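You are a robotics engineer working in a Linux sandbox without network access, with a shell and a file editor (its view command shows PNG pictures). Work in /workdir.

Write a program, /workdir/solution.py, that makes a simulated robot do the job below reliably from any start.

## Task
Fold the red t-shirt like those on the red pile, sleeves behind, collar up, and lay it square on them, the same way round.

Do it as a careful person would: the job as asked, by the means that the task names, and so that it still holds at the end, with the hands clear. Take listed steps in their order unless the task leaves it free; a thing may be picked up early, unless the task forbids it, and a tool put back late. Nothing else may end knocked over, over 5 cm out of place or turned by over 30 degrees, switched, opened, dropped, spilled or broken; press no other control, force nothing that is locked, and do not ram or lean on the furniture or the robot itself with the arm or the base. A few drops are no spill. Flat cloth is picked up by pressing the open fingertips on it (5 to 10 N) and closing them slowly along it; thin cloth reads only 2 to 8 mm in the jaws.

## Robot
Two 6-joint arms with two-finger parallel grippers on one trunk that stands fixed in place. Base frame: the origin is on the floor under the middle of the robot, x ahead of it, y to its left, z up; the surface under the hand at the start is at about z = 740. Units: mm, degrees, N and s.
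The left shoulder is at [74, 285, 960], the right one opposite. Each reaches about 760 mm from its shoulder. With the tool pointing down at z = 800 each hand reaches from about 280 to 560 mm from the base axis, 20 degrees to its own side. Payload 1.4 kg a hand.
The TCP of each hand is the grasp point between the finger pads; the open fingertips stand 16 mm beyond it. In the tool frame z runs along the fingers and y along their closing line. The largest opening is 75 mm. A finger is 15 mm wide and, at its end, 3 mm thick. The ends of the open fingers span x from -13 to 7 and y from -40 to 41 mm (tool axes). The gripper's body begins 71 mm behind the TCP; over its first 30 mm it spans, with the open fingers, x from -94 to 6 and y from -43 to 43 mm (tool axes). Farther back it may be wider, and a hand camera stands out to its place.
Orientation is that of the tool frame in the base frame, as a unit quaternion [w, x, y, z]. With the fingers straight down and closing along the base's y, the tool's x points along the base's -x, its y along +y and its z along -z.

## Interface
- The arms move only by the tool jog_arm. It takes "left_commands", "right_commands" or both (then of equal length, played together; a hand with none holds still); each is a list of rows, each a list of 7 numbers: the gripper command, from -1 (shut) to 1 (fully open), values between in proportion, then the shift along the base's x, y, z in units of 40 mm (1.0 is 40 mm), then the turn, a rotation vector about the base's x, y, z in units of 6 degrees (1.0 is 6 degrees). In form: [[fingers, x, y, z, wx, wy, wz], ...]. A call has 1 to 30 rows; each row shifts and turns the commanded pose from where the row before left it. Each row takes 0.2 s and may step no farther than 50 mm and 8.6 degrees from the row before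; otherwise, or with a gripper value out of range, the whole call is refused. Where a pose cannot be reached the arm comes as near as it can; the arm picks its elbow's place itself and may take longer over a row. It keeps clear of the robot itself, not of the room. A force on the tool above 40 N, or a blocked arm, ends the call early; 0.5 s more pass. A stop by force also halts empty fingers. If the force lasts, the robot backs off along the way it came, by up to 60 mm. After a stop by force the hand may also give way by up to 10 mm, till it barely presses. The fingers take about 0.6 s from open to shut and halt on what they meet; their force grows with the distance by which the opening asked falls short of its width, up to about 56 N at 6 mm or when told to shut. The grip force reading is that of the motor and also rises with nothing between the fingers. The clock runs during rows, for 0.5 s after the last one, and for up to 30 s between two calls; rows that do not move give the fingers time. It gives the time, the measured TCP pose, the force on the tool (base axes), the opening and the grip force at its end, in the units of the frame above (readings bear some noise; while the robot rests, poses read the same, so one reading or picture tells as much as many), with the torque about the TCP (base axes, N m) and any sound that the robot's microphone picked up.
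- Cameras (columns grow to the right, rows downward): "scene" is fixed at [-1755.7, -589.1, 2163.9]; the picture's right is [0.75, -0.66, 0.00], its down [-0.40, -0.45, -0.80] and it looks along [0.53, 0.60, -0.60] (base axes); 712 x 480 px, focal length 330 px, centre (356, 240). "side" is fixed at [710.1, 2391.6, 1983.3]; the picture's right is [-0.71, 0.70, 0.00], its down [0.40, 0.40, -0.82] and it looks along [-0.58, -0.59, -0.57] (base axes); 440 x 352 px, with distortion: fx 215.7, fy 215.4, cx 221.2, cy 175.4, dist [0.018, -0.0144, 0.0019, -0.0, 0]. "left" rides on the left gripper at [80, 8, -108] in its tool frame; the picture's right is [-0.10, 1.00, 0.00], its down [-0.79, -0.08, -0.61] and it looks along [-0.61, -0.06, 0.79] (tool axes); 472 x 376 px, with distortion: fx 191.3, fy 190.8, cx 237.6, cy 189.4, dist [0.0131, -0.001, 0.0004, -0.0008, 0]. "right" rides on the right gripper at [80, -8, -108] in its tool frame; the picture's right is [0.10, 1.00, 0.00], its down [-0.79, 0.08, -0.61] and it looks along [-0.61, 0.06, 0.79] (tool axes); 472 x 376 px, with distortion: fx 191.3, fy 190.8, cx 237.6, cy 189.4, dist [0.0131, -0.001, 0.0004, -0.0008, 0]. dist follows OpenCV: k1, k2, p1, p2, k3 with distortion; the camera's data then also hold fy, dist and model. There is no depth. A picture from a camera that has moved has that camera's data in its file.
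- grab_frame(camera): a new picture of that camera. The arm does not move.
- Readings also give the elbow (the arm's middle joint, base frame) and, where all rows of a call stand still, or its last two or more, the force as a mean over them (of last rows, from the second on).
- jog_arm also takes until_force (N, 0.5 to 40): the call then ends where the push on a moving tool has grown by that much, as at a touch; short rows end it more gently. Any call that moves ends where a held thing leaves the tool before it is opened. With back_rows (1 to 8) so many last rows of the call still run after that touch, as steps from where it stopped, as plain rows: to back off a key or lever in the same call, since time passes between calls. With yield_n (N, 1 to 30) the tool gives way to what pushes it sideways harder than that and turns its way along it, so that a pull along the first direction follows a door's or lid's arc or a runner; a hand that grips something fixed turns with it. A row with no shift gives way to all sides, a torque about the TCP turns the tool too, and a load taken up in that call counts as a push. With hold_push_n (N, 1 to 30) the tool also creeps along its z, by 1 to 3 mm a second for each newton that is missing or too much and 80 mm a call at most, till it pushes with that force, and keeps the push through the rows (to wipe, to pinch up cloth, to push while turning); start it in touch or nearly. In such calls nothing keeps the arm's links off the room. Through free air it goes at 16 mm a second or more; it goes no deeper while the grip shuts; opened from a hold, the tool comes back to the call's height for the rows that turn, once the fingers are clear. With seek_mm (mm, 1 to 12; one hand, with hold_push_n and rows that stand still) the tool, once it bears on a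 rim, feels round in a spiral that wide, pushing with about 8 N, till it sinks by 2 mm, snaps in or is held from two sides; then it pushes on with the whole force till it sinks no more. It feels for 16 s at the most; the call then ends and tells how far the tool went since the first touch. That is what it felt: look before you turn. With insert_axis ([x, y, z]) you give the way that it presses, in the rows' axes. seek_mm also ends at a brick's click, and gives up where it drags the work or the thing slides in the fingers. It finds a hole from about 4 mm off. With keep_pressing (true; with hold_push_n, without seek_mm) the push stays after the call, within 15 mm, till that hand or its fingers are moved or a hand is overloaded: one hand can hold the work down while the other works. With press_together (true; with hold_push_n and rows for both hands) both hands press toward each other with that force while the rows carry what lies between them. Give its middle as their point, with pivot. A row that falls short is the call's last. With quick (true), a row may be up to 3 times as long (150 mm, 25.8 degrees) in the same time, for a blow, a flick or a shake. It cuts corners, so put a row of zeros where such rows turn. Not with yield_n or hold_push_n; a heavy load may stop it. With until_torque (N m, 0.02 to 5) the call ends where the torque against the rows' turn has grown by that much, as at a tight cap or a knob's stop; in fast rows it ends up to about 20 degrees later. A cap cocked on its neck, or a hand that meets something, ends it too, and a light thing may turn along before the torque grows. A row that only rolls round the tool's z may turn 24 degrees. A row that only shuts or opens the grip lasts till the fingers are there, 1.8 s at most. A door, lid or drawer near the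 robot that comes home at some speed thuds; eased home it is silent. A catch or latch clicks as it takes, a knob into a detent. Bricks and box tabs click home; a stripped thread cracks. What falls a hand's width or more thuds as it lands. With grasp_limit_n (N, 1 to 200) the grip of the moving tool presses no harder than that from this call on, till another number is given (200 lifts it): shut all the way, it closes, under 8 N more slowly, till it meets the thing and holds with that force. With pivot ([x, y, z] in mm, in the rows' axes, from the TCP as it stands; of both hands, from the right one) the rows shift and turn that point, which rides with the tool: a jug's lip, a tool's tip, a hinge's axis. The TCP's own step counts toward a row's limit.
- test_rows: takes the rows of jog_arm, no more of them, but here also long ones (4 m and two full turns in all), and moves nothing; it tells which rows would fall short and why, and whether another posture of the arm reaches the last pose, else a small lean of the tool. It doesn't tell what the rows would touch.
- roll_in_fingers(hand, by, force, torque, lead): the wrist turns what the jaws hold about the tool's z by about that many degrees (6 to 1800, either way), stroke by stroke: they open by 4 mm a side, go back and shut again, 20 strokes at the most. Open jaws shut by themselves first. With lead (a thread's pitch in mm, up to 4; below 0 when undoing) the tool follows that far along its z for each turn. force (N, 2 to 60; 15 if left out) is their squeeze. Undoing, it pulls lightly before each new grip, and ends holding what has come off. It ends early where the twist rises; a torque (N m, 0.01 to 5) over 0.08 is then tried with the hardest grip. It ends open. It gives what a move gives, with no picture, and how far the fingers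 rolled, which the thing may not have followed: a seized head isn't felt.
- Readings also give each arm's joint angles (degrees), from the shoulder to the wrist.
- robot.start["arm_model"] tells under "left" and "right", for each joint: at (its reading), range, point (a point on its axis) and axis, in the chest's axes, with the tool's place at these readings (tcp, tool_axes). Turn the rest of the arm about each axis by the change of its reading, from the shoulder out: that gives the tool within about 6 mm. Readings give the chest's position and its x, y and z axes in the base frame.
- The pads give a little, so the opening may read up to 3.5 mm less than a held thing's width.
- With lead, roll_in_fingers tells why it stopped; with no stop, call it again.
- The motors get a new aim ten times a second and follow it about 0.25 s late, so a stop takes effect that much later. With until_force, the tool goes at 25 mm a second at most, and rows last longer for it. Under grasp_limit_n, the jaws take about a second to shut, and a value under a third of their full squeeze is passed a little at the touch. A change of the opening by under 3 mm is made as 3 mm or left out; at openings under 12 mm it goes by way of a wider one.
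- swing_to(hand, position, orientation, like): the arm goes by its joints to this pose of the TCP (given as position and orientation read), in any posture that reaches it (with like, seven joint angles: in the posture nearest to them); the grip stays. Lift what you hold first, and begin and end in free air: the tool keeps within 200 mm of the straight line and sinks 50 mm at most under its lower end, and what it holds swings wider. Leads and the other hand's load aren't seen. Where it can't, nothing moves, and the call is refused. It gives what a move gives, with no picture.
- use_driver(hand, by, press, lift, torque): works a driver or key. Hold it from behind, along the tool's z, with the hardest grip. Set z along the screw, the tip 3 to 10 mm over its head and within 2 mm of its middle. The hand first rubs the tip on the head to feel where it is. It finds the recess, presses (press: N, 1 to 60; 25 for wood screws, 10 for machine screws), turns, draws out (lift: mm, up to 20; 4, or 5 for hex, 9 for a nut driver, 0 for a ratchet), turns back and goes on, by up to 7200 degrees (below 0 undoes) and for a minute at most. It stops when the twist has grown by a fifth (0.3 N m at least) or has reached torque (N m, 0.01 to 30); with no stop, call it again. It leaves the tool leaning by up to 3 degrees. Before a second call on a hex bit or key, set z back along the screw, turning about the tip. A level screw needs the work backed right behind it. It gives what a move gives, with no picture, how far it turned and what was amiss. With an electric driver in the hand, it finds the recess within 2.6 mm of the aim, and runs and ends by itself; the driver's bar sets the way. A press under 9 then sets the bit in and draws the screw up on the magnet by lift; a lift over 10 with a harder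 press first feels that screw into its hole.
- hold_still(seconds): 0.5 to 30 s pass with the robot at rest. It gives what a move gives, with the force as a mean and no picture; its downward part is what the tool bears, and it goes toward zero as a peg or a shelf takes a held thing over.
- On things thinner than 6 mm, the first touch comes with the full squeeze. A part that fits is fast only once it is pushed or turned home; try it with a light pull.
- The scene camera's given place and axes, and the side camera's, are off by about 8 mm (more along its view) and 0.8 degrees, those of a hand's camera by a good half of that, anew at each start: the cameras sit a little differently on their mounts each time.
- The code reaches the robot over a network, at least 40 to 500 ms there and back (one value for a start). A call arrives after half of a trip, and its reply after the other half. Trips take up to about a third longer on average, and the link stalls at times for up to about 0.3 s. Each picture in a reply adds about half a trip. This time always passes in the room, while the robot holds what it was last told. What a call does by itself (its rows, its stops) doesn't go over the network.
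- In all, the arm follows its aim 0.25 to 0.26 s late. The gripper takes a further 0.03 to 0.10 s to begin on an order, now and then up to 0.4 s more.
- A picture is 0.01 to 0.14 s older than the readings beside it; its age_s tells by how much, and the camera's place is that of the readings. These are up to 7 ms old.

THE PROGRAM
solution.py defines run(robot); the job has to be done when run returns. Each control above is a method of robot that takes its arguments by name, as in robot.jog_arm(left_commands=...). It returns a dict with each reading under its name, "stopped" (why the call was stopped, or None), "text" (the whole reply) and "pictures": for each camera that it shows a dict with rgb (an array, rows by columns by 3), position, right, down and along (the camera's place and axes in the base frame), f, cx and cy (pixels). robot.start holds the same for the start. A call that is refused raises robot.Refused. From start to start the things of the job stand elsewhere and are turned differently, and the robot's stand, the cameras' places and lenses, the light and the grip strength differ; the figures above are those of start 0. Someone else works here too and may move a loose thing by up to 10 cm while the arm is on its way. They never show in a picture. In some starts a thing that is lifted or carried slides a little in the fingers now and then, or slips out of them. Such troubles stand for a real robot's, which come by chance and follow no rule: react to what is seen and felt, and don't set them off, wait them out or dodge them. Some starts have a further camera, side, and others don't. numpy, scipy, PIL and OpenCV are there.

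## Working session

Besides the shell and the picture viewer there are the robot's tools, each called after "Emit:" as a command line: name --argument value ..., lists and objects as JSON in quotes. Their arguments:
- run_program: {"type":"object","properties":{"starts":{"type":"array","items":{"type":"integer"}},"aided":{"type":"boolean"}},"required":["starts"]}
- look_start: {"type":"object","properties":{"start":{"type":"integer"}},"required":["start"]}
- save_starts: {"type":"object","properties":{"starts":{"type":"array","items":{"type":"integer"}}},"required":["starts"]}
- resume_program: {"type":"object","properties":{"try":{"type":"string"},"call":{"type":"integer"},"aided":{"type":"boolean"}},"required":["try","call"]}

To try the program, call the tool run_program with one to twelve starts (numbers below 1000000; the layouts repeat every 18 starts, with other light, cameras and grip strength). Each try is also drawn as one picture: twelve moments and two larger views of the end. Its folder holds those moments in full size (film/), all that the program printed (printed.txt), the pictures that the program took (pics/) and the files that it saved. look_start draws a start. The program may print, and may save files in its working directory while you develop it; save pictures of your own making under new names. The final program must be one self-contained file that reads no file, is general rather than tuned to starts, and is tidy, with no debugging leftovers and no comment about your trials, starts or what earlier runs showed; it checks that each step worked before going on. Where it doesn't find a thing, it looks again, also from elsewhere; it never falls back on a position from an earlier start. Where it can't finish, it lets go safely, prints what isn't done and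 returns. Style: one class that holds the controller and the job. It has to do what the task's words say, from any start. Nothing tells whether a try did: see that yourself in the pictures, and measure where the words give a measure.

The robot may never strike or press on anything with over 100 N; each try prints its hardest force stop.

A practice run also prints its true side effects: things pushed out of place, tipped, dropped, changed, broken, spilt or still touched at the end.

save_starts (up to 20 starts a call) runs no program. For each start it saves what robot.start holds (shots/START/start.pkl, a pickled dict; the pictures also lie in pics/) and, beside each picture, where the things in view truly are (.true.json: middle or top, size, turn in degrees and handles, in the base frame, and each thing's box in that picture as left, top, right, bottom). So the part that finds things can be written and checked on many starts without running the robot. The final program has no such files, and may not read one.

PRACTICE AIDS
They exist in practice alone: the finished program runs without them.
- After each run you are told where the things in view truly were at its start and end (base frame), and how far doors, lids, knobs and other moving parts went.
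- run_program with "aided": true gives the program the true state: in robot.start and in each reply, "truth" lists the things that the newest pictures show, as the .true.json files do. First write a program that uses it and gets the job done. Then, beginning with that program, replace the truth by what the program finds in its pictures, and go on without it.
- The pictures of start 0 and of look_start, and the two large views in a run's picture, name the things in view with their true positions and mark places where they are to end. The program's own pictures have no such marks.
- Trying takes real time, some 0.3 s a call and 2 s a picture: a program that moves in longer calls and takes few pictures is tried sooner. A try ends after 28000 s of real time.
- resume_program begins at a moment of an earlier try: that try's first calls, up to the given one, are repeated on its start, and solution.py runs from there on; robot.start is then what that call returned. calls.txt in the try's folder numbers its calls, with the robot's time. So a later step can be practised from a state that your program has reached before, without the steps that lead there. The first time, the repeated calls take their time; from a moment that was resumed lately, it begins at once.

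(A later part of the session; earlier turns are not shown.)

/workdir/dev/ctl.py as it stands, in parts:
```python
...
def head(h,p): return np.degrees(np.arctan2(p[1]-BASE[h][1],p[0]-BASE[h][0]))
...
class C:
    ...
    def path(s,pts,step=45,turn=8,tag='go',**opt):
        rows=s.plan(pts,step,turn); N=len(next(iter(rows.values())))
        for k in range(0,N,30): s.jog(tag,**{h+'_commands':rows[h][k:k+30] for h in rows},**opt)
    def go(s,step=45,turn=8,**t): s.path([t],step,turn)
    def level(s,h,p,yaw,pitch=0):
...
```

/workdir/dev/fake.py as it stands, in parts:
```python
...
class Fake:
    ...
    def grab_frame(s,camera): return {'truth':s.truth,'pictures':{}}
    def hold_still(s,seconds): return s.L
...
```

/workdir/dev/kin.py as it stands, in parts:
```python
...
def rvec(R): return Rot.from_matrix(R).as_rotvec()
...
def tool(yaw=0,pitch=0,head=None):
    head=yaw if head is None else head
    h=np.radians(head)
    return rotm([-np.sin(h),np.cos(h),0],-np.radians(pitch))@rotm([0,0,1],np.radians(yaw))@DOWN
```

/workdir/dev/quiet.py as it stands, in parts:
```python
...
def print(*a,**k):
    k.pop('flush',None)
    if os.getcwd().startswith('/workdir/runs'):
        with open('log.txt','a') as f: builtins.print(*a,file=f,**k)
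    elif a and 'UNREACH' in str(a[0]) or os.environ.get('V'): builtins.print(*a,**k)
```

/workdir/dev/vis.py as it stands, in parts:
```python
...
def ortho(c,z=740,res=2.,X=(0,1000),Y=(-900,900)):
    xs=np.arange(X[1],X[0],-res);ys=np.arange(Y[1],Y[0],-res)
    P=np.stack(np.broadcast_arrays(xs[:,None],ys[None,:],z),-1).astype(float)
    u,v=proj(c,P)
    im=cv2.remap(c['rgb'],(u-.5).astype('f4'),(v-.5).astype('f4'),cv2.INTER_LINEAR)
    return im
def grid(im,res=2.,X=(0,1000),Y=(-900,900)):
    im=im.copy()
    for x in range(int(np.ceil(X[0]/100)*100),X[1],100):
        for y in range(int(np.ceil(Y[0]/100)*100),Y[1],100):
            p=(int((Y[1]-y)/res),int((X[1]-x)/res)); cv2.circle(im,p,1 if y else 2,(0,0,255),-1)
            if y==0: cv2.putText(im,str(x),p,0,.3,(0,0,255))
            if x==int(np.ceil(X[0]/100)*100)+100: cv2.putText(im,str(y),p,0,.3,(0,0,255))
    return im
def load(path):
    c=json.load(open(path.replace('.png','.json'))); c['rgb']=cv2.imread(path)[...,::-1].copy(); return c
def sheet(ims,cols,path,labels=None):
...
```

Emit:
run_program --starts '[3,8,12,10]' --aided true

```text
start 3: the program ran to its end; ended at 103 s after 54 calls; force stops 0; side effects: none; picture: runs/013_start3/film.png
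truly, at the start (base frame, mm): red t-shirt middle [391.0, 7.0, 756.0], its own corners (two of the hem, then the upper outer ends) [[357.0, 395.0, 743.0], [524.0, 67.0, 742.0], [534.0, -62.0, 741.0], [470.0, -138.0, 741.0]], the middle of its top edge [263.0, -197.0, 746.0], 32% lying open; folded red t-shirt middle [464.0, -454.0, 769.0], turned -88.0 degrees; folded red t-shirt middle [470.0, -449.0, 749.0], turned -91.0 degrees
truly, at the end (base frame, mm): red t-shirt middle [411.0, 120.0, 752.0], its own corners (two of the hem, then the upper outer ends) [[415.0, -226.0, 742.0], [471.0, -191.0, 742.0], [374.0, 310.0, 750.0], [457.0, 284.0, 741.0]], the middle of its top edge [401.0, 413.0, 742.0], 47% lying open

start 8: the program ran to its end; ended at 131 s after 53 calls; force stops 0; side effects: shirt is still touched; picture: runs/013_start8/film.png
truly, at the start (base frame, mm): red t-shirt middle [425.0, 5.0, 756.0], its own corners (two of the hem, then the upper outer ends) [[377.0, 392.0, 743.0], [556.0, 69.0, 742.0], [570.0, -59.0, 741.0], [509.0, -137.0, 741.0]], the middle of its top edge [304.0, -204.0, 746.0], 32% lying open; folded red t-shirt middle [406.0, -487.0, 769.0], turned -83.0 degrees; folded red t-shirt middle [409.0, -476.0, 749.0], turned -85.0 degrees
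truly, at the end (base frame, mm): red t-shirt middle [410.0, 91.0, 749.0], its own corners (two of the hem, then the upper outer ends) [[353.0, -261.0, 746.0], [497.0, -267.0, 742.0], [374.0, 269.0, 762.0], [438.0, 271.0, 741.0]], the middle of its top edge [396.0, 384.0, 753.0], 53% lying open

start 12: the program ran to its end; ended at 71 s after 27 calls; force stops 0; side effects: shirt is still touched; picture: runs/013_start12/film.png
truly, at the start (base frame, mm): red t-shirt middle [399.0, -39.0, 756.0], its own corners (two of the hem, then the upper outer ends) [[419.0, 350.0, 743.0], [539.0, 2.0, 742.0], [531.0, -127.0, 741.0], [457.0, -194.0, 741.0]], the middle of its top edge [244.0, -224.0, 746.0], 33% lying open; folded red t-shirt middle [423.0, -475.0, 769.0], turned -85.0 degrees; folded red t-shirt middle [426.0, -466.0, 749.0], turned -87.0 degrees
truly, at the end (base frame, mm): red t-shirt middle [508.0, 136.0, 746.0], its own corners (two of the hem, then the upper outer ends) [[300.0, -211.0, 742.0], [695.0, -236.0, 756.0], [553.0, 295.0, 749.0], [293.0, 274.0, 741.0]], the middle of its top edge [546.0, 435.0, 742.0], 80% lying open; folded red t-shirt middle [426.0, -466.0, 749.0], turned -87.0 degrees; folded red t-shirt middle [423.0, -475.0, 769.0], turned -85.0 degrees

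start 10: the program ran to its end; ended at 115 s after 52 calls; force stops 0; side effects: none; picture: runs/013_start10/film.png
truly, at the start (base frame, mm): red t-shirt middle [421.0, 18.0, 756.0], its own corners (two of the hem, then the upper outer ends) [[442.0, 407.0, 743.0], [561.0, 58.0, 742.0], [553.0, -71.0, 741.0], [479.0, -137.0, 741.0]], the middle of its top edge [265.0, -166.0, 746.0], 32% lying open; folded red t-shirt middle [486.0, -451.0, 769.0], turned -71.0 degrees; folded red t-shirt middle [486.0, -448.0, 749.0], turned -74.0 degrees
truly, at the end (base frame, mm): red t-shirt middle [410.0, 166.0, 748.0], its own corners (two of the hem, then the upper outer ends) [[330.0, -198.0, 751.0], [491.0, -186.0, 742.0], [365.0, 345.0, 745.0], [451.0, 337.0, 741.0]], the middle of its top edge [413.0, 474.0, 742.0], 56% lying open
```

```bash
cd /workdir; for d in runs/013_*; do echo $d; grep -h -A1 'NOTE\|SHORT' $d/log.txt | cut -c1-330; grep 'pinch\|frame' $d/log.txt; done; cd dev; cat > looks.py <<'E'
import sys
from vis import *
# top views of the high hand pictures of each try of a run
cams=sys.argv[2].split(',') if len(sys.argv)>2 else ['left']
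ims=[];lab=[];n=0
for r in sys.argv[1].split(','):
  for d in sorted(glob.glob(f'/workdir/runs/{int(r):03d}_*')):
    k=0
    for f in sorted(glob.glob(d+'/pics/*.png'))[4:]:
        c=json.load(open(f[:-4]+'.json'))
        if f[:-4].split('_')[-1] in cams and 1150<c['position'][2]<1190 and abs(c['position'][0]-207)<15:
            kw=dict(res=1.9,X=(150,850),Y=(-350,550)); ims.append(grid(ortho(load(f),748,**kw),**kw)); lab.append(d[14:]+' '+os.path.basename(f)[:-4]); k+=1
    n=max(n,k)
sheet(ims,4,'/workdir/v/a.png',lab)
E
python looks.py 13
```

```text
runs/013_start10
   NOTE ['right hand out of reach, approached as far as the arm can: row 8 (row 8: the arm would meet the other arm; short by 5.0 mm and 0.0 degrees)'] [35.1, 1.1, 0.0, 132.5, 30.2, 100.5, 33.4] [48.0, 59.6, 0.0, 48.5, 40.9, 118.2, 40.1]
SHORT
pinch rt 39 t 7.8  l [438 388 756] e[ 2 -1 13] F[-2  0  6] w3.6 g53.0 r [548  65 757] e[ 6  6 14] F[-1 -1  2] w3.2 g52.0
pinch rt 97 t 36.1  l [315 -82 760] e[ 1 -2 17] F[-0  2  7] w3.6 g7.8
   frame [540. 476. 740.] 85.98147577588755 700.3092174175633
pinch rt 41 t 68.6  l [402 448 755] e[ 5  2 13] F[-1 -1  5] w2.8 g52.6 r [ 362 -161  758] e[ 7 -1 16] F[-1 -0 10] w3.0 g53.1
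   frame [397. 472. 740.] 90.0881241375422 687.1892024762903
pinch rt 43 t 98.8  l [542 435 756] e[ 5  3 13] F[2 2 4] w2.2 g53.2 r [ 545 -161  759] e[ 7  1 16] F[-1 -0  4] w3.6 g53.1
   frame [413. 474. 740.] 89.78492676274986 666.0046921756633
runs/013_start12
   NOTE ['stopped in row 10 (right hand): the held thing left the tool; the commanded pose is now the measured one'] [-23.2, 40.5, 0.0, 102.8, 35.2, 88.5, 66.6] [26.8, 34.6, 0.0, 114.3, 30.5, 91.6, -63.3]
SHORT
pinch rt 46 t 8.9  l [414 331 757] e[ 1 -1 14] F[-1  1  8] w3.9 g49.6 r [529  12 761] e[ 5  7 17] F[2 1 5] w3.1 g46.4
pinch rt 33 t 32.6  l [284 -95 762] e[ 2 -7 20] F[-1  2  6] w2.7 g49.9
   frame [554. 437. 740.] 85.83916687034137 692.3907856117094
pinch rt 79 t 71.3 stopped in row 10 (right hand): the held thing left the tool; the commanded pose is now the measured one l [422 407 761] e[11 -0 18] F[-0 -0  0] w7.0 g0.8 r [ 375 -190  759] e[ 7  1 17] F[0 0 0] w6.1 g0.3
runs/013_start3
   NOTE ["left hand out of reach, approached as far as the arm can: row 2 (row 2: the arm would meet the robot's body; short by 13.0 mm and 0.0 degrees)"] [46.5, 24.7, 0.0, 123.5, 17.5, 104.2, 44.7] [42.4, 79.9, 0.0, 27.1, 45.7, 112.5, 36.9]
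SHORT
pinch rt 42 t 7.3  l [354 377 756] e[ 0  0 13] F[-1  1 10] w4.0 g43.7 r [513  76 764] e[ 6  8 20] F[-3 -2  4] w2.4 g36.0
pinch rt 43 t 29.7  l [296 -71 762] e[ 3 -3 20] F[0 0 7] w2.4 g48.1
   frame [551. 419. 740.] 85.27523841396163 677.8465903137671
pinch rt 28 t 57.8  l [412 390 755] e[ 4 -1 13] F[-2 -1  7] w2.6 g52.9 r [ 365 -190  758] e[ 5  2 16] F[-1  2 12] w2.0 g54.4
   frame [405. 411. 740.] 88.64154146819257 628.4210372035615
pinch rt 23 t 84.9  l [548 369 756] e[ 4  1 14] F[3 1 4] w2.2 g58.1 r [ 536 -163  760] e[ 4  1 17] F[-0 -0  5] w3.3 g50.6
   frame [401. 413. 740.] 93.86608124062414 622.9175306571489
pinch rt 2 t 102.5  l [302  61 780] e[ 3  0 36] F[0 1 1] w39.4 g0.0 r [537  82 764] e[-0  5 21] F[0 0 1] w39.2 g0.0
runs/013_start8
   NOTE ["left hand out of reach, approached as far as the arm can: row 2 (row 2: the arm would meet the robot's body; short by 22.0 mm and 0.0 degrees)"] [51.3, 25.5, 0.0, 119.3, 22.2, 105.7, 49.8] [38.1, 76.2, 0.0, 31.7, 51.1, 104.9, 35.2]
SHORT
pinch rt 91 t 12.3  l [376 372 756] e[ 2 -2 14] F[-1  1  8] w4.0 g48.1 r [547  77 762] e[10  8 18] F[-1 -1  3] w1.8 g57.5
pinch rt 42 t 36.2  l [279 -93 759] e[ 3 -5 16] F[ 1 -1  6] w2.9 g56.8
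   frame [558. 422. 740.] 84.7252093838414 678.4718122368828
pinch rt 126 t 76.4  l [426 397 757] e[11  2 15] F[0 1 6] w2.5 g56.6 r [ 368 -188  756] e[ 7 -0 14] F[-1  1 11] w2.9 g56.9
   frame [407. 389. 740.] 88.14500329599359 682.2792683351884
pinch rt 72 t 113.8  l [556 344 758] e[11 -0 16] F[-2  0  4] w1.8 g57.0 r [ 534 -244  757] e[ 7  0 14] F[-0  1  5] w2.2 g57.1
   frame [396. 384. 740.] 92.5624531579399 648.6485951576554
pinch rt 3 t 131.4  l [290  33 790] e[ 4 -1 46] F[1 1 2] w40.0 g0.0 r [528  44 766] e[ 2 -1 22] F[ 8  7 -2] w39.2 g0.2
```

View /workdir/v/a.png

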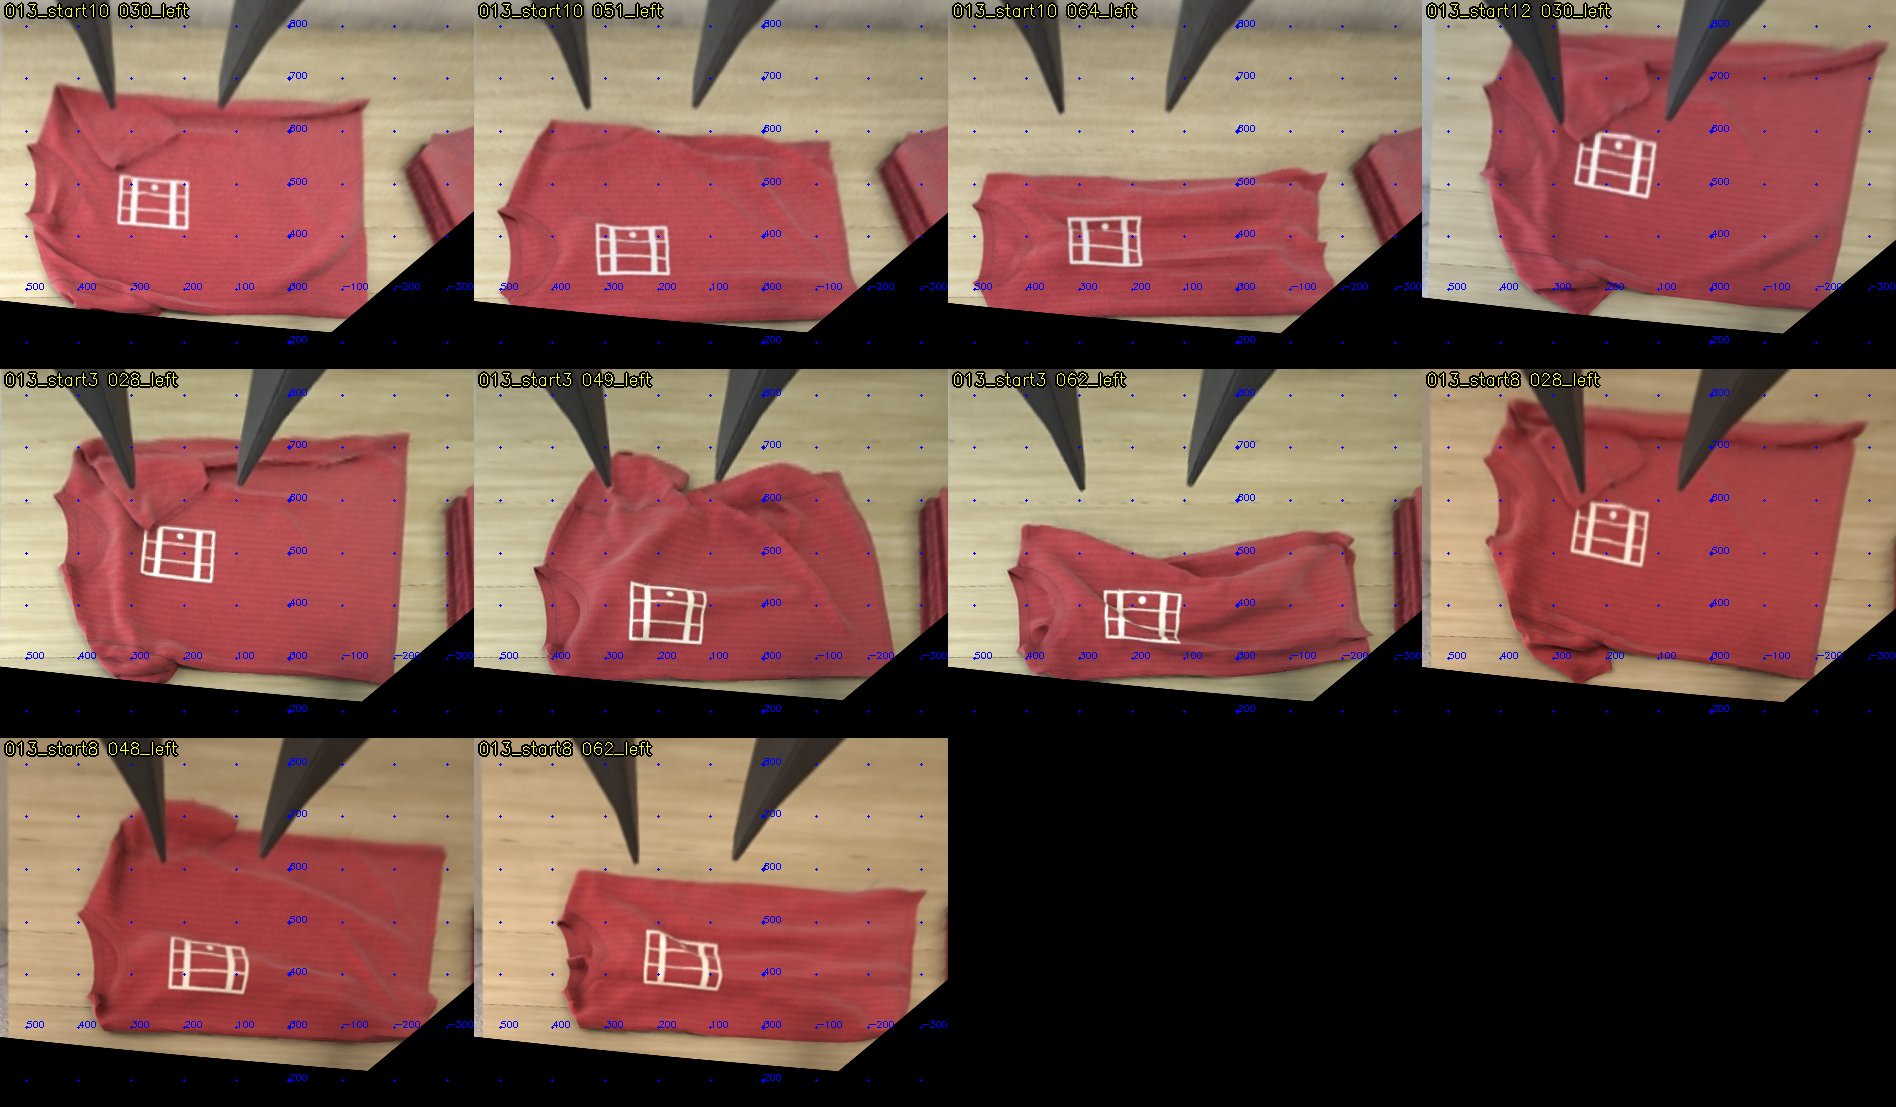

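```bash
cd /workdir; cp dev/e.py dev/e13.py; cat > dev/e.py <<'E'
def probe(c,**t):
    kw={}
    for h,(p,R) in t.items():
        p0,R0=c.cmd[h]; kw[h+'_commands']=[[0,*((A(p)-p0)/40),*(np.degrees(rvec(R@R0.T))/6)]]
    s=c.r.test_rows(**kw)['text']
    return '.' if 'every row' in s else 'A' if 'other arm' in s else 'B' if 'body' in s else 'R'
def job(c):
    c.go(left=([280,200,880],0,0),right=([480,-150,880],(0,10),0))
    for name,Rl,yr in (('plain',tool(0),0),('side10',tool(0,10,-90),0),('side25',tool(0,25,-90),0),('fwd12',tool(0,12,0),0),('yr20',tool(0),20),('yl15yr15',tool(15),15)):
        print(name)
        for x in (380,410,440):
            out=''
            for y in (0,40,80,120,160):
                pr,Rr=c.level('right',A([x+120,y,740]),yr)
                out+=probe(c,left=([x-120,y,745],Rl),right=(pr-10*Z,Rr))
            print('  ',x,out)
    c.go(left=([280,200,880],0,0),right=([280,-200,880],0,0))
    for yaw in (0,90,-90):
      for pit in (0,15,30,45):
        print('near',yaw,pit,[''.join(probe(c,left=([x,y,760],tool(yaw,pit,head('left',[x,y])))) for x in (190,210,230,250,270,290)) for y in (100,200,400)])
E
sh mk
```

```text
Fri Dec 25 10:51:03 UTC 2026
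```

Emit:
run_program --starts '[3]' --aided true

```text
start 3: the program ran to its end; ended at 26 s after 308 calls; force stops 0; side effects: none; picture: runs/014_start3/film.png
truly, at the start (base frame, mm): red t-shirt middle [391.0, 7.0, 756.0], its own corners (two of the hem, then the upper outer ends) [[357.0, 395.0, 743.0], [524.0, 67.0, 742.0], [534.0, -62.0, 741.0], [470.0, -138.0, 741.0]], the middle of its top edge [263.0, -197.0, 746.0], 32% lying open; folded red t-shirt middle [464.0, -454.0, 769.0], turned -88.0 degrees; folded red t-shirt middle [470.0, -449.0, 749.0], turned -91.0 degrees
truly, at the end (base frame, mm): red t-shirt middle [391.0, 7.0, 756.0], its own corners (two of the hem, then the upper outer ends) [[357.0, 395.0, 743.0], [524.0, 67.0, 742.0], [534.0, -62.0, 741.0], [470.0, -138.0, 741.0]], the middle of its top edge [263.0, -197.0, 746.0], 32% lying open; folded red t-shirt middle [470.0, -449.0, 749.0], turned -91.0 degrees; folded red t-shirt middle [464.0, -454.0, 769.0], turned -88.0 degrees
```

```bash
cd /workdir; cat runs/014*/log.txt; cat runs/013_start10/calls.txt | tail -n 5;cat runs/013_start8/calls.txt | tail -n 6
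```

```text
go rt 2 t 1.7  l [279 199 879] e[-1 -1 -1] F[ 2 -1  1] w38.1 g0.1 r [ 476 -152  881] e[-4 -2  2] F[-6 -2 -2] w38.1 g0.0
plain
   380 ...AA
   410 ..RAA
   440 .AAAA
side10
   380 ...AA
   410 ...AA
   440 .AAAA
side25
   380 BBBBA
   410 .....
   440 ..AAA
fwd12
   380 BBBAA
   410 ...AA
   440 ..AAA
yr20
   380 ....A
   410 ..AAA
   440 .AAAA
yl15yr15
   380 ....A
   410 ...AA
   440 .AAAA
go rt 2 t 11.9  l [280 200 879] e[-1 -0 -1] F[ 1 -0  0] w38.1 g0.0 r [ 280 -202  881] e[-0 -2  1] F[-2 -1  1] w38.1 g0.0
near 0 0 ['......', 'B.....', '......']
near 0 15 ['BBBBB.', 'BBBBBB', 'BBBBB.']
near 0 30 ['BBBBBB', 'BBBBBB', 'BBBBBB']
near 0 45 ['BBBBBB', 'BBBBBB', 'BBBBBB']
near 90 0 ['BRRRRR', 'B.....', 'B.....']
near 90 15 ['BRRRRR', 'BB....', 'BB....']
near 90 30 ['BBRRRR', 'BBRR..', 'BBB...']
near 90 45 ['BBRBRR', 'BRRRRR', 'BBBBB.']
near -90 0 ['B.....', 'B.....', 'B.....']
near -90 15 ['BB....', 'BB....', 'BB....']
near -90 30 ['BBB...', 'BBB...', 'BBRR..']
near -90 45 ['BBBB..', 'BBBBR.', 'BBRRRR']
48 108.4 s jog_arm
49 111.7 s jog_arm
50 111.9 s grab_frame
51 112.2 s grab_frame
52 114.7 s jog_arm
48 127.0 s grab_frame
49 127.2 s grab_frame
50 129.9 s jog_arm
51 130.0 s grab_frame
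52 130.2 s grab_frame
53 131.4 s jog_arm
```

Emit:
save_starts --starts '[18,19,20,21,22,23,24,25,26,27,28,29,30,31,32,33,34,35]'

```text
shots/18: start.pkl, pics/000_scene.true.json, pics/000_right.true.json, pics/000_left.true.json, pics/000_side.true.json
shots/19: start.pkl, pics/000_scene.true.json, pics/000_right.true.json, pics/000_left.true.json, pics/000_side.true.json
shots/20: start.pkl, pics/000_scene.true.json, pics/000_right.true.json, pics/000_left.true.json, pics/000_side.true.json
shots/21: start.pkl, pics/000_scene.true.json, pics/000_right.true.json, pics/000_left.true.json, pics/000_side.true.json
shots/22: start.pkl, pics/000_scene.true.json, pics/000_right.true.json, pics/000_left.true.json, pics/000_side.true.json
shots/23: start.pkl, pics/000_scene.true.json, pics/000_right.true.json, pics/000_left.true.json, pics/000_side.true.json
shots/24: start.pkl, pics/000_scene.true.json, pics/000_right.true.json, pics/000_left.true.json, pics/000_side.true.json
shots/25: start.pkl, pics/000_scene.true.json, pics/000_right.true.json, pics/000_left.true.json, pics/000_side.true.json
shots/26: start.pkl, pics/000_scene.true.json, pics/000_right.true.json, pics/000_left.true.json, pics/000_side.true.json
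shots/27: start.pkl, pics/000_scene.true.json, pics/000_right.true.json, pics/000_left.true.json, pics/000_side.true.json
shots/28: start.pkl, pics/000_scene.true.json, pics/000_right.true.json, pics/000_left.true.json, pics/000_side.true.json
shots/29: start.pkl, pics/000_scene.true.json, pics/000_right.true.json, pics/000_left.true.json, pics/000_side.true.json
shots/30: start.pkl, pics/000_scene.true.json, pics/000_right.true.json, pics/000_left.true.json, pics/000_side.true.json
shots/31: start.pkl, pics/000_scene.true.json, pics/000_right.true.json, pics/000_left.true.json, pics/000_side.true.json
shots/32: start.pkl, pics/000_scene.true.json, pics/000_right.true.json, pics/000_left.true.json, pics/000_side.true.json
shots/33: start.pkl, pics/000_scene.true.json, pics/000_right.true.json, pics/000_left.true.json, pics/000_side.true.json
shots/34: start.pkl, pics/000_scene.true.json, pics/000_right.true.json, pics/000_left.true.json, pics/000_side.true.json
shots/35: start.pkl, pics/000_scene.true.json, pics/000_right.true.json, pics/000_left.true.json, pics/000_side.true.json
```

```bash
cd /workdir/dev; python - <<'E'
from vis import *
ims=[];lab=[]
for n in range(36):
    s=pickle.load(open(f'/workdir/shots/{n}/start.pkl','rb')); ims.append(cv2.resize(s['pictures']['right' if n%2 else 'left']['rgb'],(314,250),interpolation=cv2.INTER_AREA)); lab.append(f"{n} {'side' if 'side' in s['pictures'] else ''}")
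    if n>=18:
        t=json.load(open(f'/workdir/shots/{n}/pics/000_scene.true.json'))['things']; print(n,[(x['centre'],x.get('yaw')) for x in t][:2],s['left_position'], s['chest axes'][0])
sheet(ims,6,'/workdir/v/a.png',lab)
E
```

```text
18 [([386.0, -118.0, 756.0], None), ([495.0, -555.0, 769.0], -88.0)] [273.7, 14.4, 964.8] [1.0, -0.0004, 0.0]
19 [([389.0, 81.0, 756.0], None), ([426.0, -353.0, 769.0], -98.0)] [333.0, 210.2, 963.2] [1.0, -0.0004, 0.0]
20 [([413.0, -25.0, 756.0], None), ([370.0, -538.0, 769.0], -91.0)] [267.0, 57.5, 994.0] [1.0, -0.0004, 0.0]
21 [([391.0, 7.0, 756.0], None), ([464.0, -454.0, 769.0], -88.0)] [305.7, 132.6, 964.2] [1.0, -0.0004, 0.0]
22 [([418.0, -73.0, 756.0], None), ([417.0, -497.0, 769.0], -99.0)] [320.1, 100.1, 963.5] [1.0, -0.0004, 0.0]
23 [([408.0, -116.0, 756.0], None), ([413.0, -582.0, 769.0], -82.0)] [270.7, 36.2, 964.9] [1.0, -0.0004, 0.0]
24 [([451.0, 92.0, 756.0], None), ([510.0, -426.0, 769.0], -85.0)] [294.0, 158.3, 1005.2] [1.0, -0.0004, 0.0]
25 [([462.0, 115.0, 756.0], None), ([477.0, -374.0, 769.0], -85.0)] [339.1, 293.7, 992.9] [1.0, 0.0, 0.0]
26 [([425.0, 5.0, 756.0], None), ([406.0, -487.0, 769.0], -83.0)] [301.7, 146.3, 964.3] [1.0, -0.0004, 0.0]
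27 [([493.0, -38.0, 756.0], None)] [318.2, 102.3, 964.4] [1.0, -0.0004, 0.0]
28 [([421.0, 18.0, 756.0], None), ([486.0, -451.0, 769.0], -71.0)] [296.4, 149.7, 963.8] [1.0, -0.0004, 0.0]
29 [([459.0, -65.0, 756.0], None), ([502.0, -538.0, 769.0], -88.0)] [317.3, 102.4, 964.1] [1.0, -0.0004, 0.0]
30 [([399.0, -39.0, 756.0], None), ([423.0, -475.0, 769.0], -85.0)] [259.1, 80.4, 993.4] [1.0, -0.0004, 0.0]
31 [([424.0, 45.0, 756.0], None), ([451.0, -434.0, 769.0], -86.0)] [321.7, 227.2, 985.9] [1.0, -0.0004, 0.0]
32 [([429.0, -25.0, 756.0], None), ([426.0, -471.0, 769.0], -86.0)] [302.7, 141.5, 963.8] [1.0, -0.0004, 0.0]
33 [([387.0, -48.0, 756.0], None), ([477.0, -548.0, 769.0], -86.0)] [267.4, 57.7, 963.9] [1.0, -0.0004, 0.0]
34 [([400.0, -3.0, 756.0], None), ([399.0, -439.0, 769.0], -95.0)] [317.9, 104.8, 966.1] [1.0, -0.0004, 0.0]
35 [([473.0, 101.0, 756.0], None), ([491.0, -362.0, 769.0], -86.0)] [297.1, 260.9, 1005.1] [1.0, -0.0004, 0.0]
```

View /workdir/v/a.png

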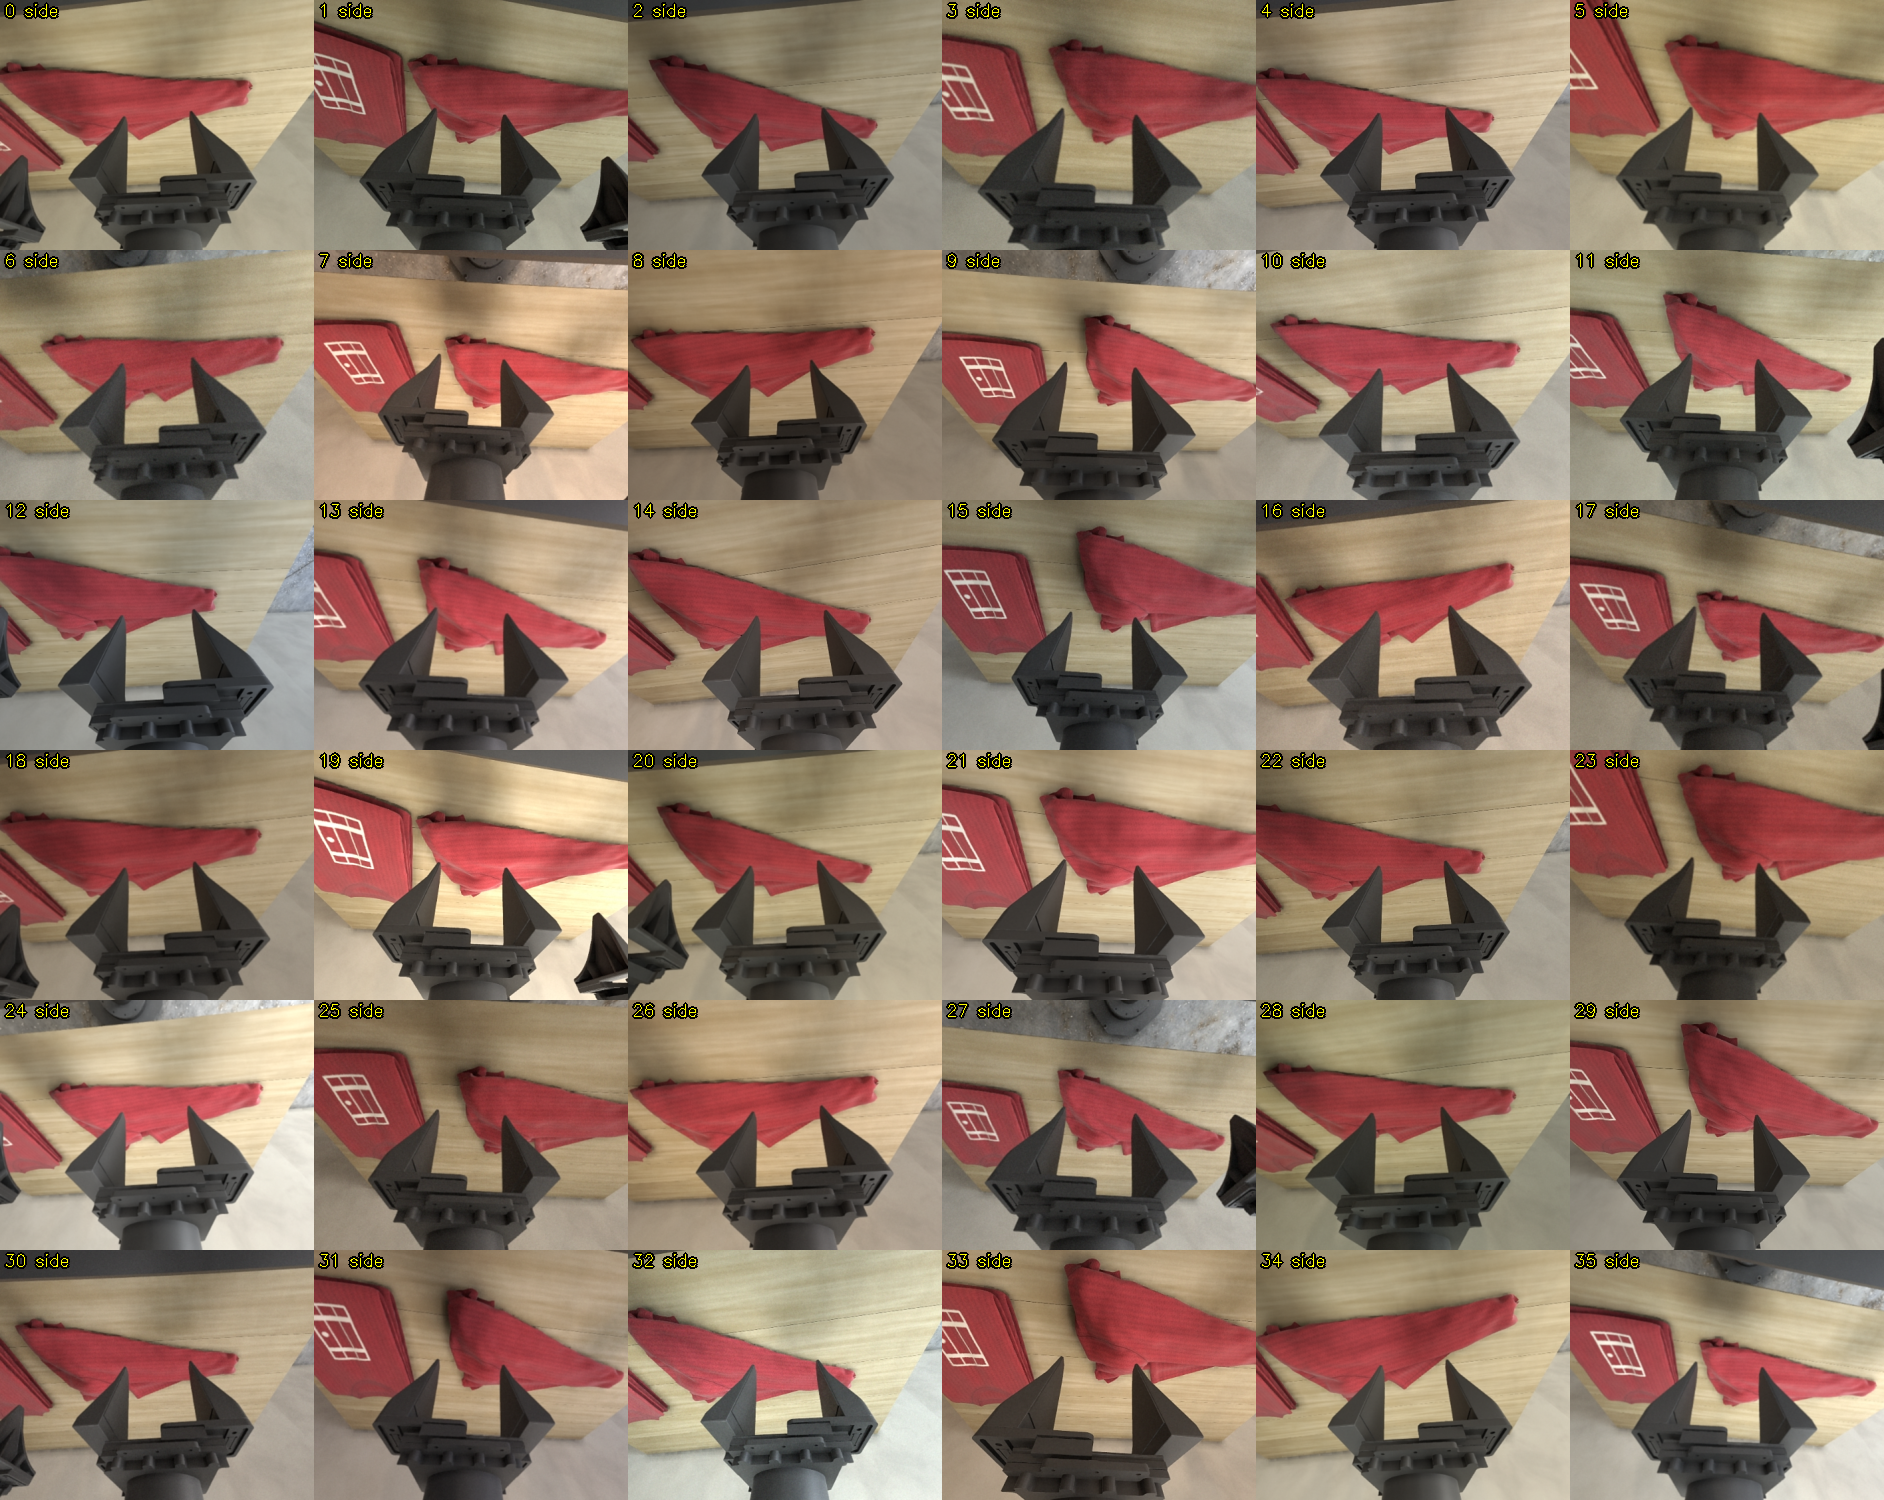

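```bash
cd /workdir; cat > dev/e.py <<'E'
def job(c):
    out=[]
    def shot():
        c.last=c.r.hold_still(seconds=0.5) if 'start' in os.getcwd() else c.last
        for h in H:
            r=c.r.grab_frame(camera=h)
            if r['pictures']: out.append((h,r['pictures'][h],c.last[h+'_joint angles'],c.last[h+'_position'],c.last[h+'_orientation'],r['truth']))
    def both(x,yl,yr,z,yaw,pit,g=-.8,radial=False):
        R=lambda sg:(sg*yaw,pit) if radial else tool(sg*yaw,pit)
        c.go(left=([x,yl,z],R(1),g),right=([x,yr,z],R(-1),g)); shot()
    both(280,280,-120,1065,0,8)
    both(215,280,-120,1020,0,0)
    both(280,280,-120,1065,0,8)
    both(400,280,-120,1110,0,28)
    both(280,280,-120,1065,0,8)
    both(280,130,-400,1065,0,8)
    both(300,250,-300,900,0,0)
    both(400,380,-200,950,-60,0)
    both(400,380,-200,860,-90,0)
    both(520,380,-200,900,-90,10,radial=True)
    both(400,330,-150,1020,0,10)
    both(400,200,-200,980,80,5)
    both(520,200,-200,880,0,15,radial=True)
    both(300,170,-130,860,0,0)
    both(280,280,-120,1065,0,8)
    pickle.dump((c.r.start['arm_model'],out),open('cal.pkl' if 'start' in os.getcwd() else '/tmp/cal.pkl','wb'))
E
sh mk; cd dev; python fake.py 3
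```

```text
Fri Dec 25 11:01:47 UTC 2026

== start 3
[4: 206 186 286] [2: 302 137 315] [2: 304 176 342] [3: 300 254 384] [3: 302 215 367] [7: 324 215 367] [5: 406 131 195] [8: 404 145 201] [4: 392 244 155] [3: 392 251 168] [12: 368 252 203] [11: 167 261 278] [11: 171 250 183] [6: 200 105 155] [6: 218 119 191] 
```

Emit:
run_program --starts '[3,9,12,7]' --aided true

```text
start 3: the program ran to its end; ended at 47 s after 60 calls; force stops 0; side effects: none; picture: runs/016_start3/film.png
truly, at the start (base frame, mm): red t-shirt middle [391.0, 7.0, 756.0], its own corners (two of the hem, then the upper outer ends) [[357.0, 395.0, 743.0], [524.0, 67.0, 742.0], [534.0, -62.0, 741.0], [470.0, -138.0, 741.0]], the middle of its top edge [263.0, -197.0, 746.0], 32% lying open; folded red t-shirt middle [464.0, -454.0, 769.0], turned -88.0 degrees; folded red t-shirt middle [470.0, -449.0, 749.0], turned -91.0 degrees
truly, at the end (base frame, mm): red t-shirt middle [391.0, 7.0, 756.0], its own corners (two of the hem, then the upper outer ends) [[357.0, 395.0, 743.0], [524.0, 67.0, 742.0], [534.0, -62.0, 741.0], [470.0, -138.0, 741.0]], the middle of its top edge [263.0, -197.0, 746.0], 32% lying open

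start 9: the program ran to its end; ended at 49 s after 60 calls; force stops 0; side effects: none; picture: runs/016_start9/film.png
truly, at the start (base frame, mm): red t-shirt middle [493.0, -38.0, 756.0], its own corners (two of the hem, then the upper outer ends) [[562.0, 346.0, 743.0], [637.0, -15.0, 742.0], [613.0, -142.0, 741.0], [531.0, -199.0, 741.0]], the middle of its top edge [316.0, -201.0, 746.0], 32% lying open; folded red t-shirt middle [561.0, -520.0, 769.0], turned -91.0 degrees; folded red t-shirt middle [567.0, -519.0, 749.0], turned -94.0 degrees
truly, at the end (base frame, mm): red t-shirt middle [493.0, -38.0, 756.0], its own corners (two of the hem, then the upper outer ends) [[562.0, 346.0, 743.0], [637.0, -15.0, 742.0], [613.0, -142.0, 741.0], [531.0, -199.0, 741.0]], the middle of its top edge [316.0, -201.0, 746.0], 32% lying open

start 12: the program ran to its end; ended at 66 s after 60 calls; force stops 0; side effects: none; picture: runs/016_start12/film.png
truly, at the start (base frame, mm): red t-shirt middle [399.0, -39.0, 756.0], its own corners (two of the hem, then the upper outer ends) [[419.0, 350.0, 743.0], [539.0, 2.0, 742.0], [531.0, -127.0, 741.0], [457.0, -194.0, 741.0]], the middle of its top edge [244.0, -224.0, 746.0], 33% lying open; folded red t-shirt middle [423.0, -475.0, 769.0], turned -85.0 degrees; folded red t-shirt middle [426.0, -466.0, 749.0], turned -87.0 degrees
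truly, at the end (base frame, mm): red t-shirt middle [399.0, -39.0, 756.0], its own corners (two of the hem, then the upper outer ends) [[419.0, 350.0, 743.0], [539.0, 2.0, 742.0], [531.0, -127.0, 741.0], [457.0, -194.0, 741.0]], the middle of its top edge [244.0, -224.0, 746.0], 33% lying open

start 7: the program ran to its end; ended at 53 s after 60 calls; force stops 0; side effects: none; picture: runs/016_start7/film.png
truly, at the start (base frame, mm): red t-shirt middle [462.0, 115.0, 756.0], its own corners (two of the hem, then the upper outer ends) [[461.0, 505.0, 743.0], [600.0, 163.0, 742.0], [599.0, 34.0, 741.0], [529.0, -36.0, 741.0]], the middle of its top edge [317.0, -78.0, 746.0], 33% lying open; folded red t-shirt middle [477.0, -374.0, 769.0], turned -85.0 degrees; folded red t-shirt middle [480.0, -365.0, 749.0], turned -87.0 degrees
truly, at the end (base frame, mm): red t-shirt middle [462.0, 115.0, 756.0], its own corners (two of the hem, then the upper outer ends) [[461.0, 505.0, 743.0], [600.0, 163.0, 742.0], [599.0, 34.0, 741.0], [529.0, -36.0, 741.0]], the middle of its top edge [317.0, -78.0, 746.0], 33% lying open; folded red t-shirt middle [477.0, -374.0, 769.0], turned -85.0 degrees; folded red t-shirt middle [480.0, -365.0, 749.0], turned -87.0 degrees
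```

```bash
cd /workdir; grep -h -A1 'NOTE\|SHORT' runs/015*/log.txt | cut -c1-300; cd dev; python - <<'E'
from vis import *
m,out=pickle.load(open('/workdir/runs/015_start9/cal.pkl','rb'))
print({k:v for k,v in out[0][1].items() if k!='rgb'})
sheet([cv2.resize(o[1]['rgb'],(314,250),interpolation=cv2.INTER_AREA) for o in out],6,'/workdir/v/a.png',[f'{i} {o[0]}' for i,o in enumerate(out)])
E
```

```text
grep: runs/015*/log.txt: No such file or directory
Traceback (most recent call last):
  File "<stdin>", line 2, in <module>
FileNotFoundError: [Errno 2] No such file or directory: '/workdir/runs/015_start9/cal.pkl'
```

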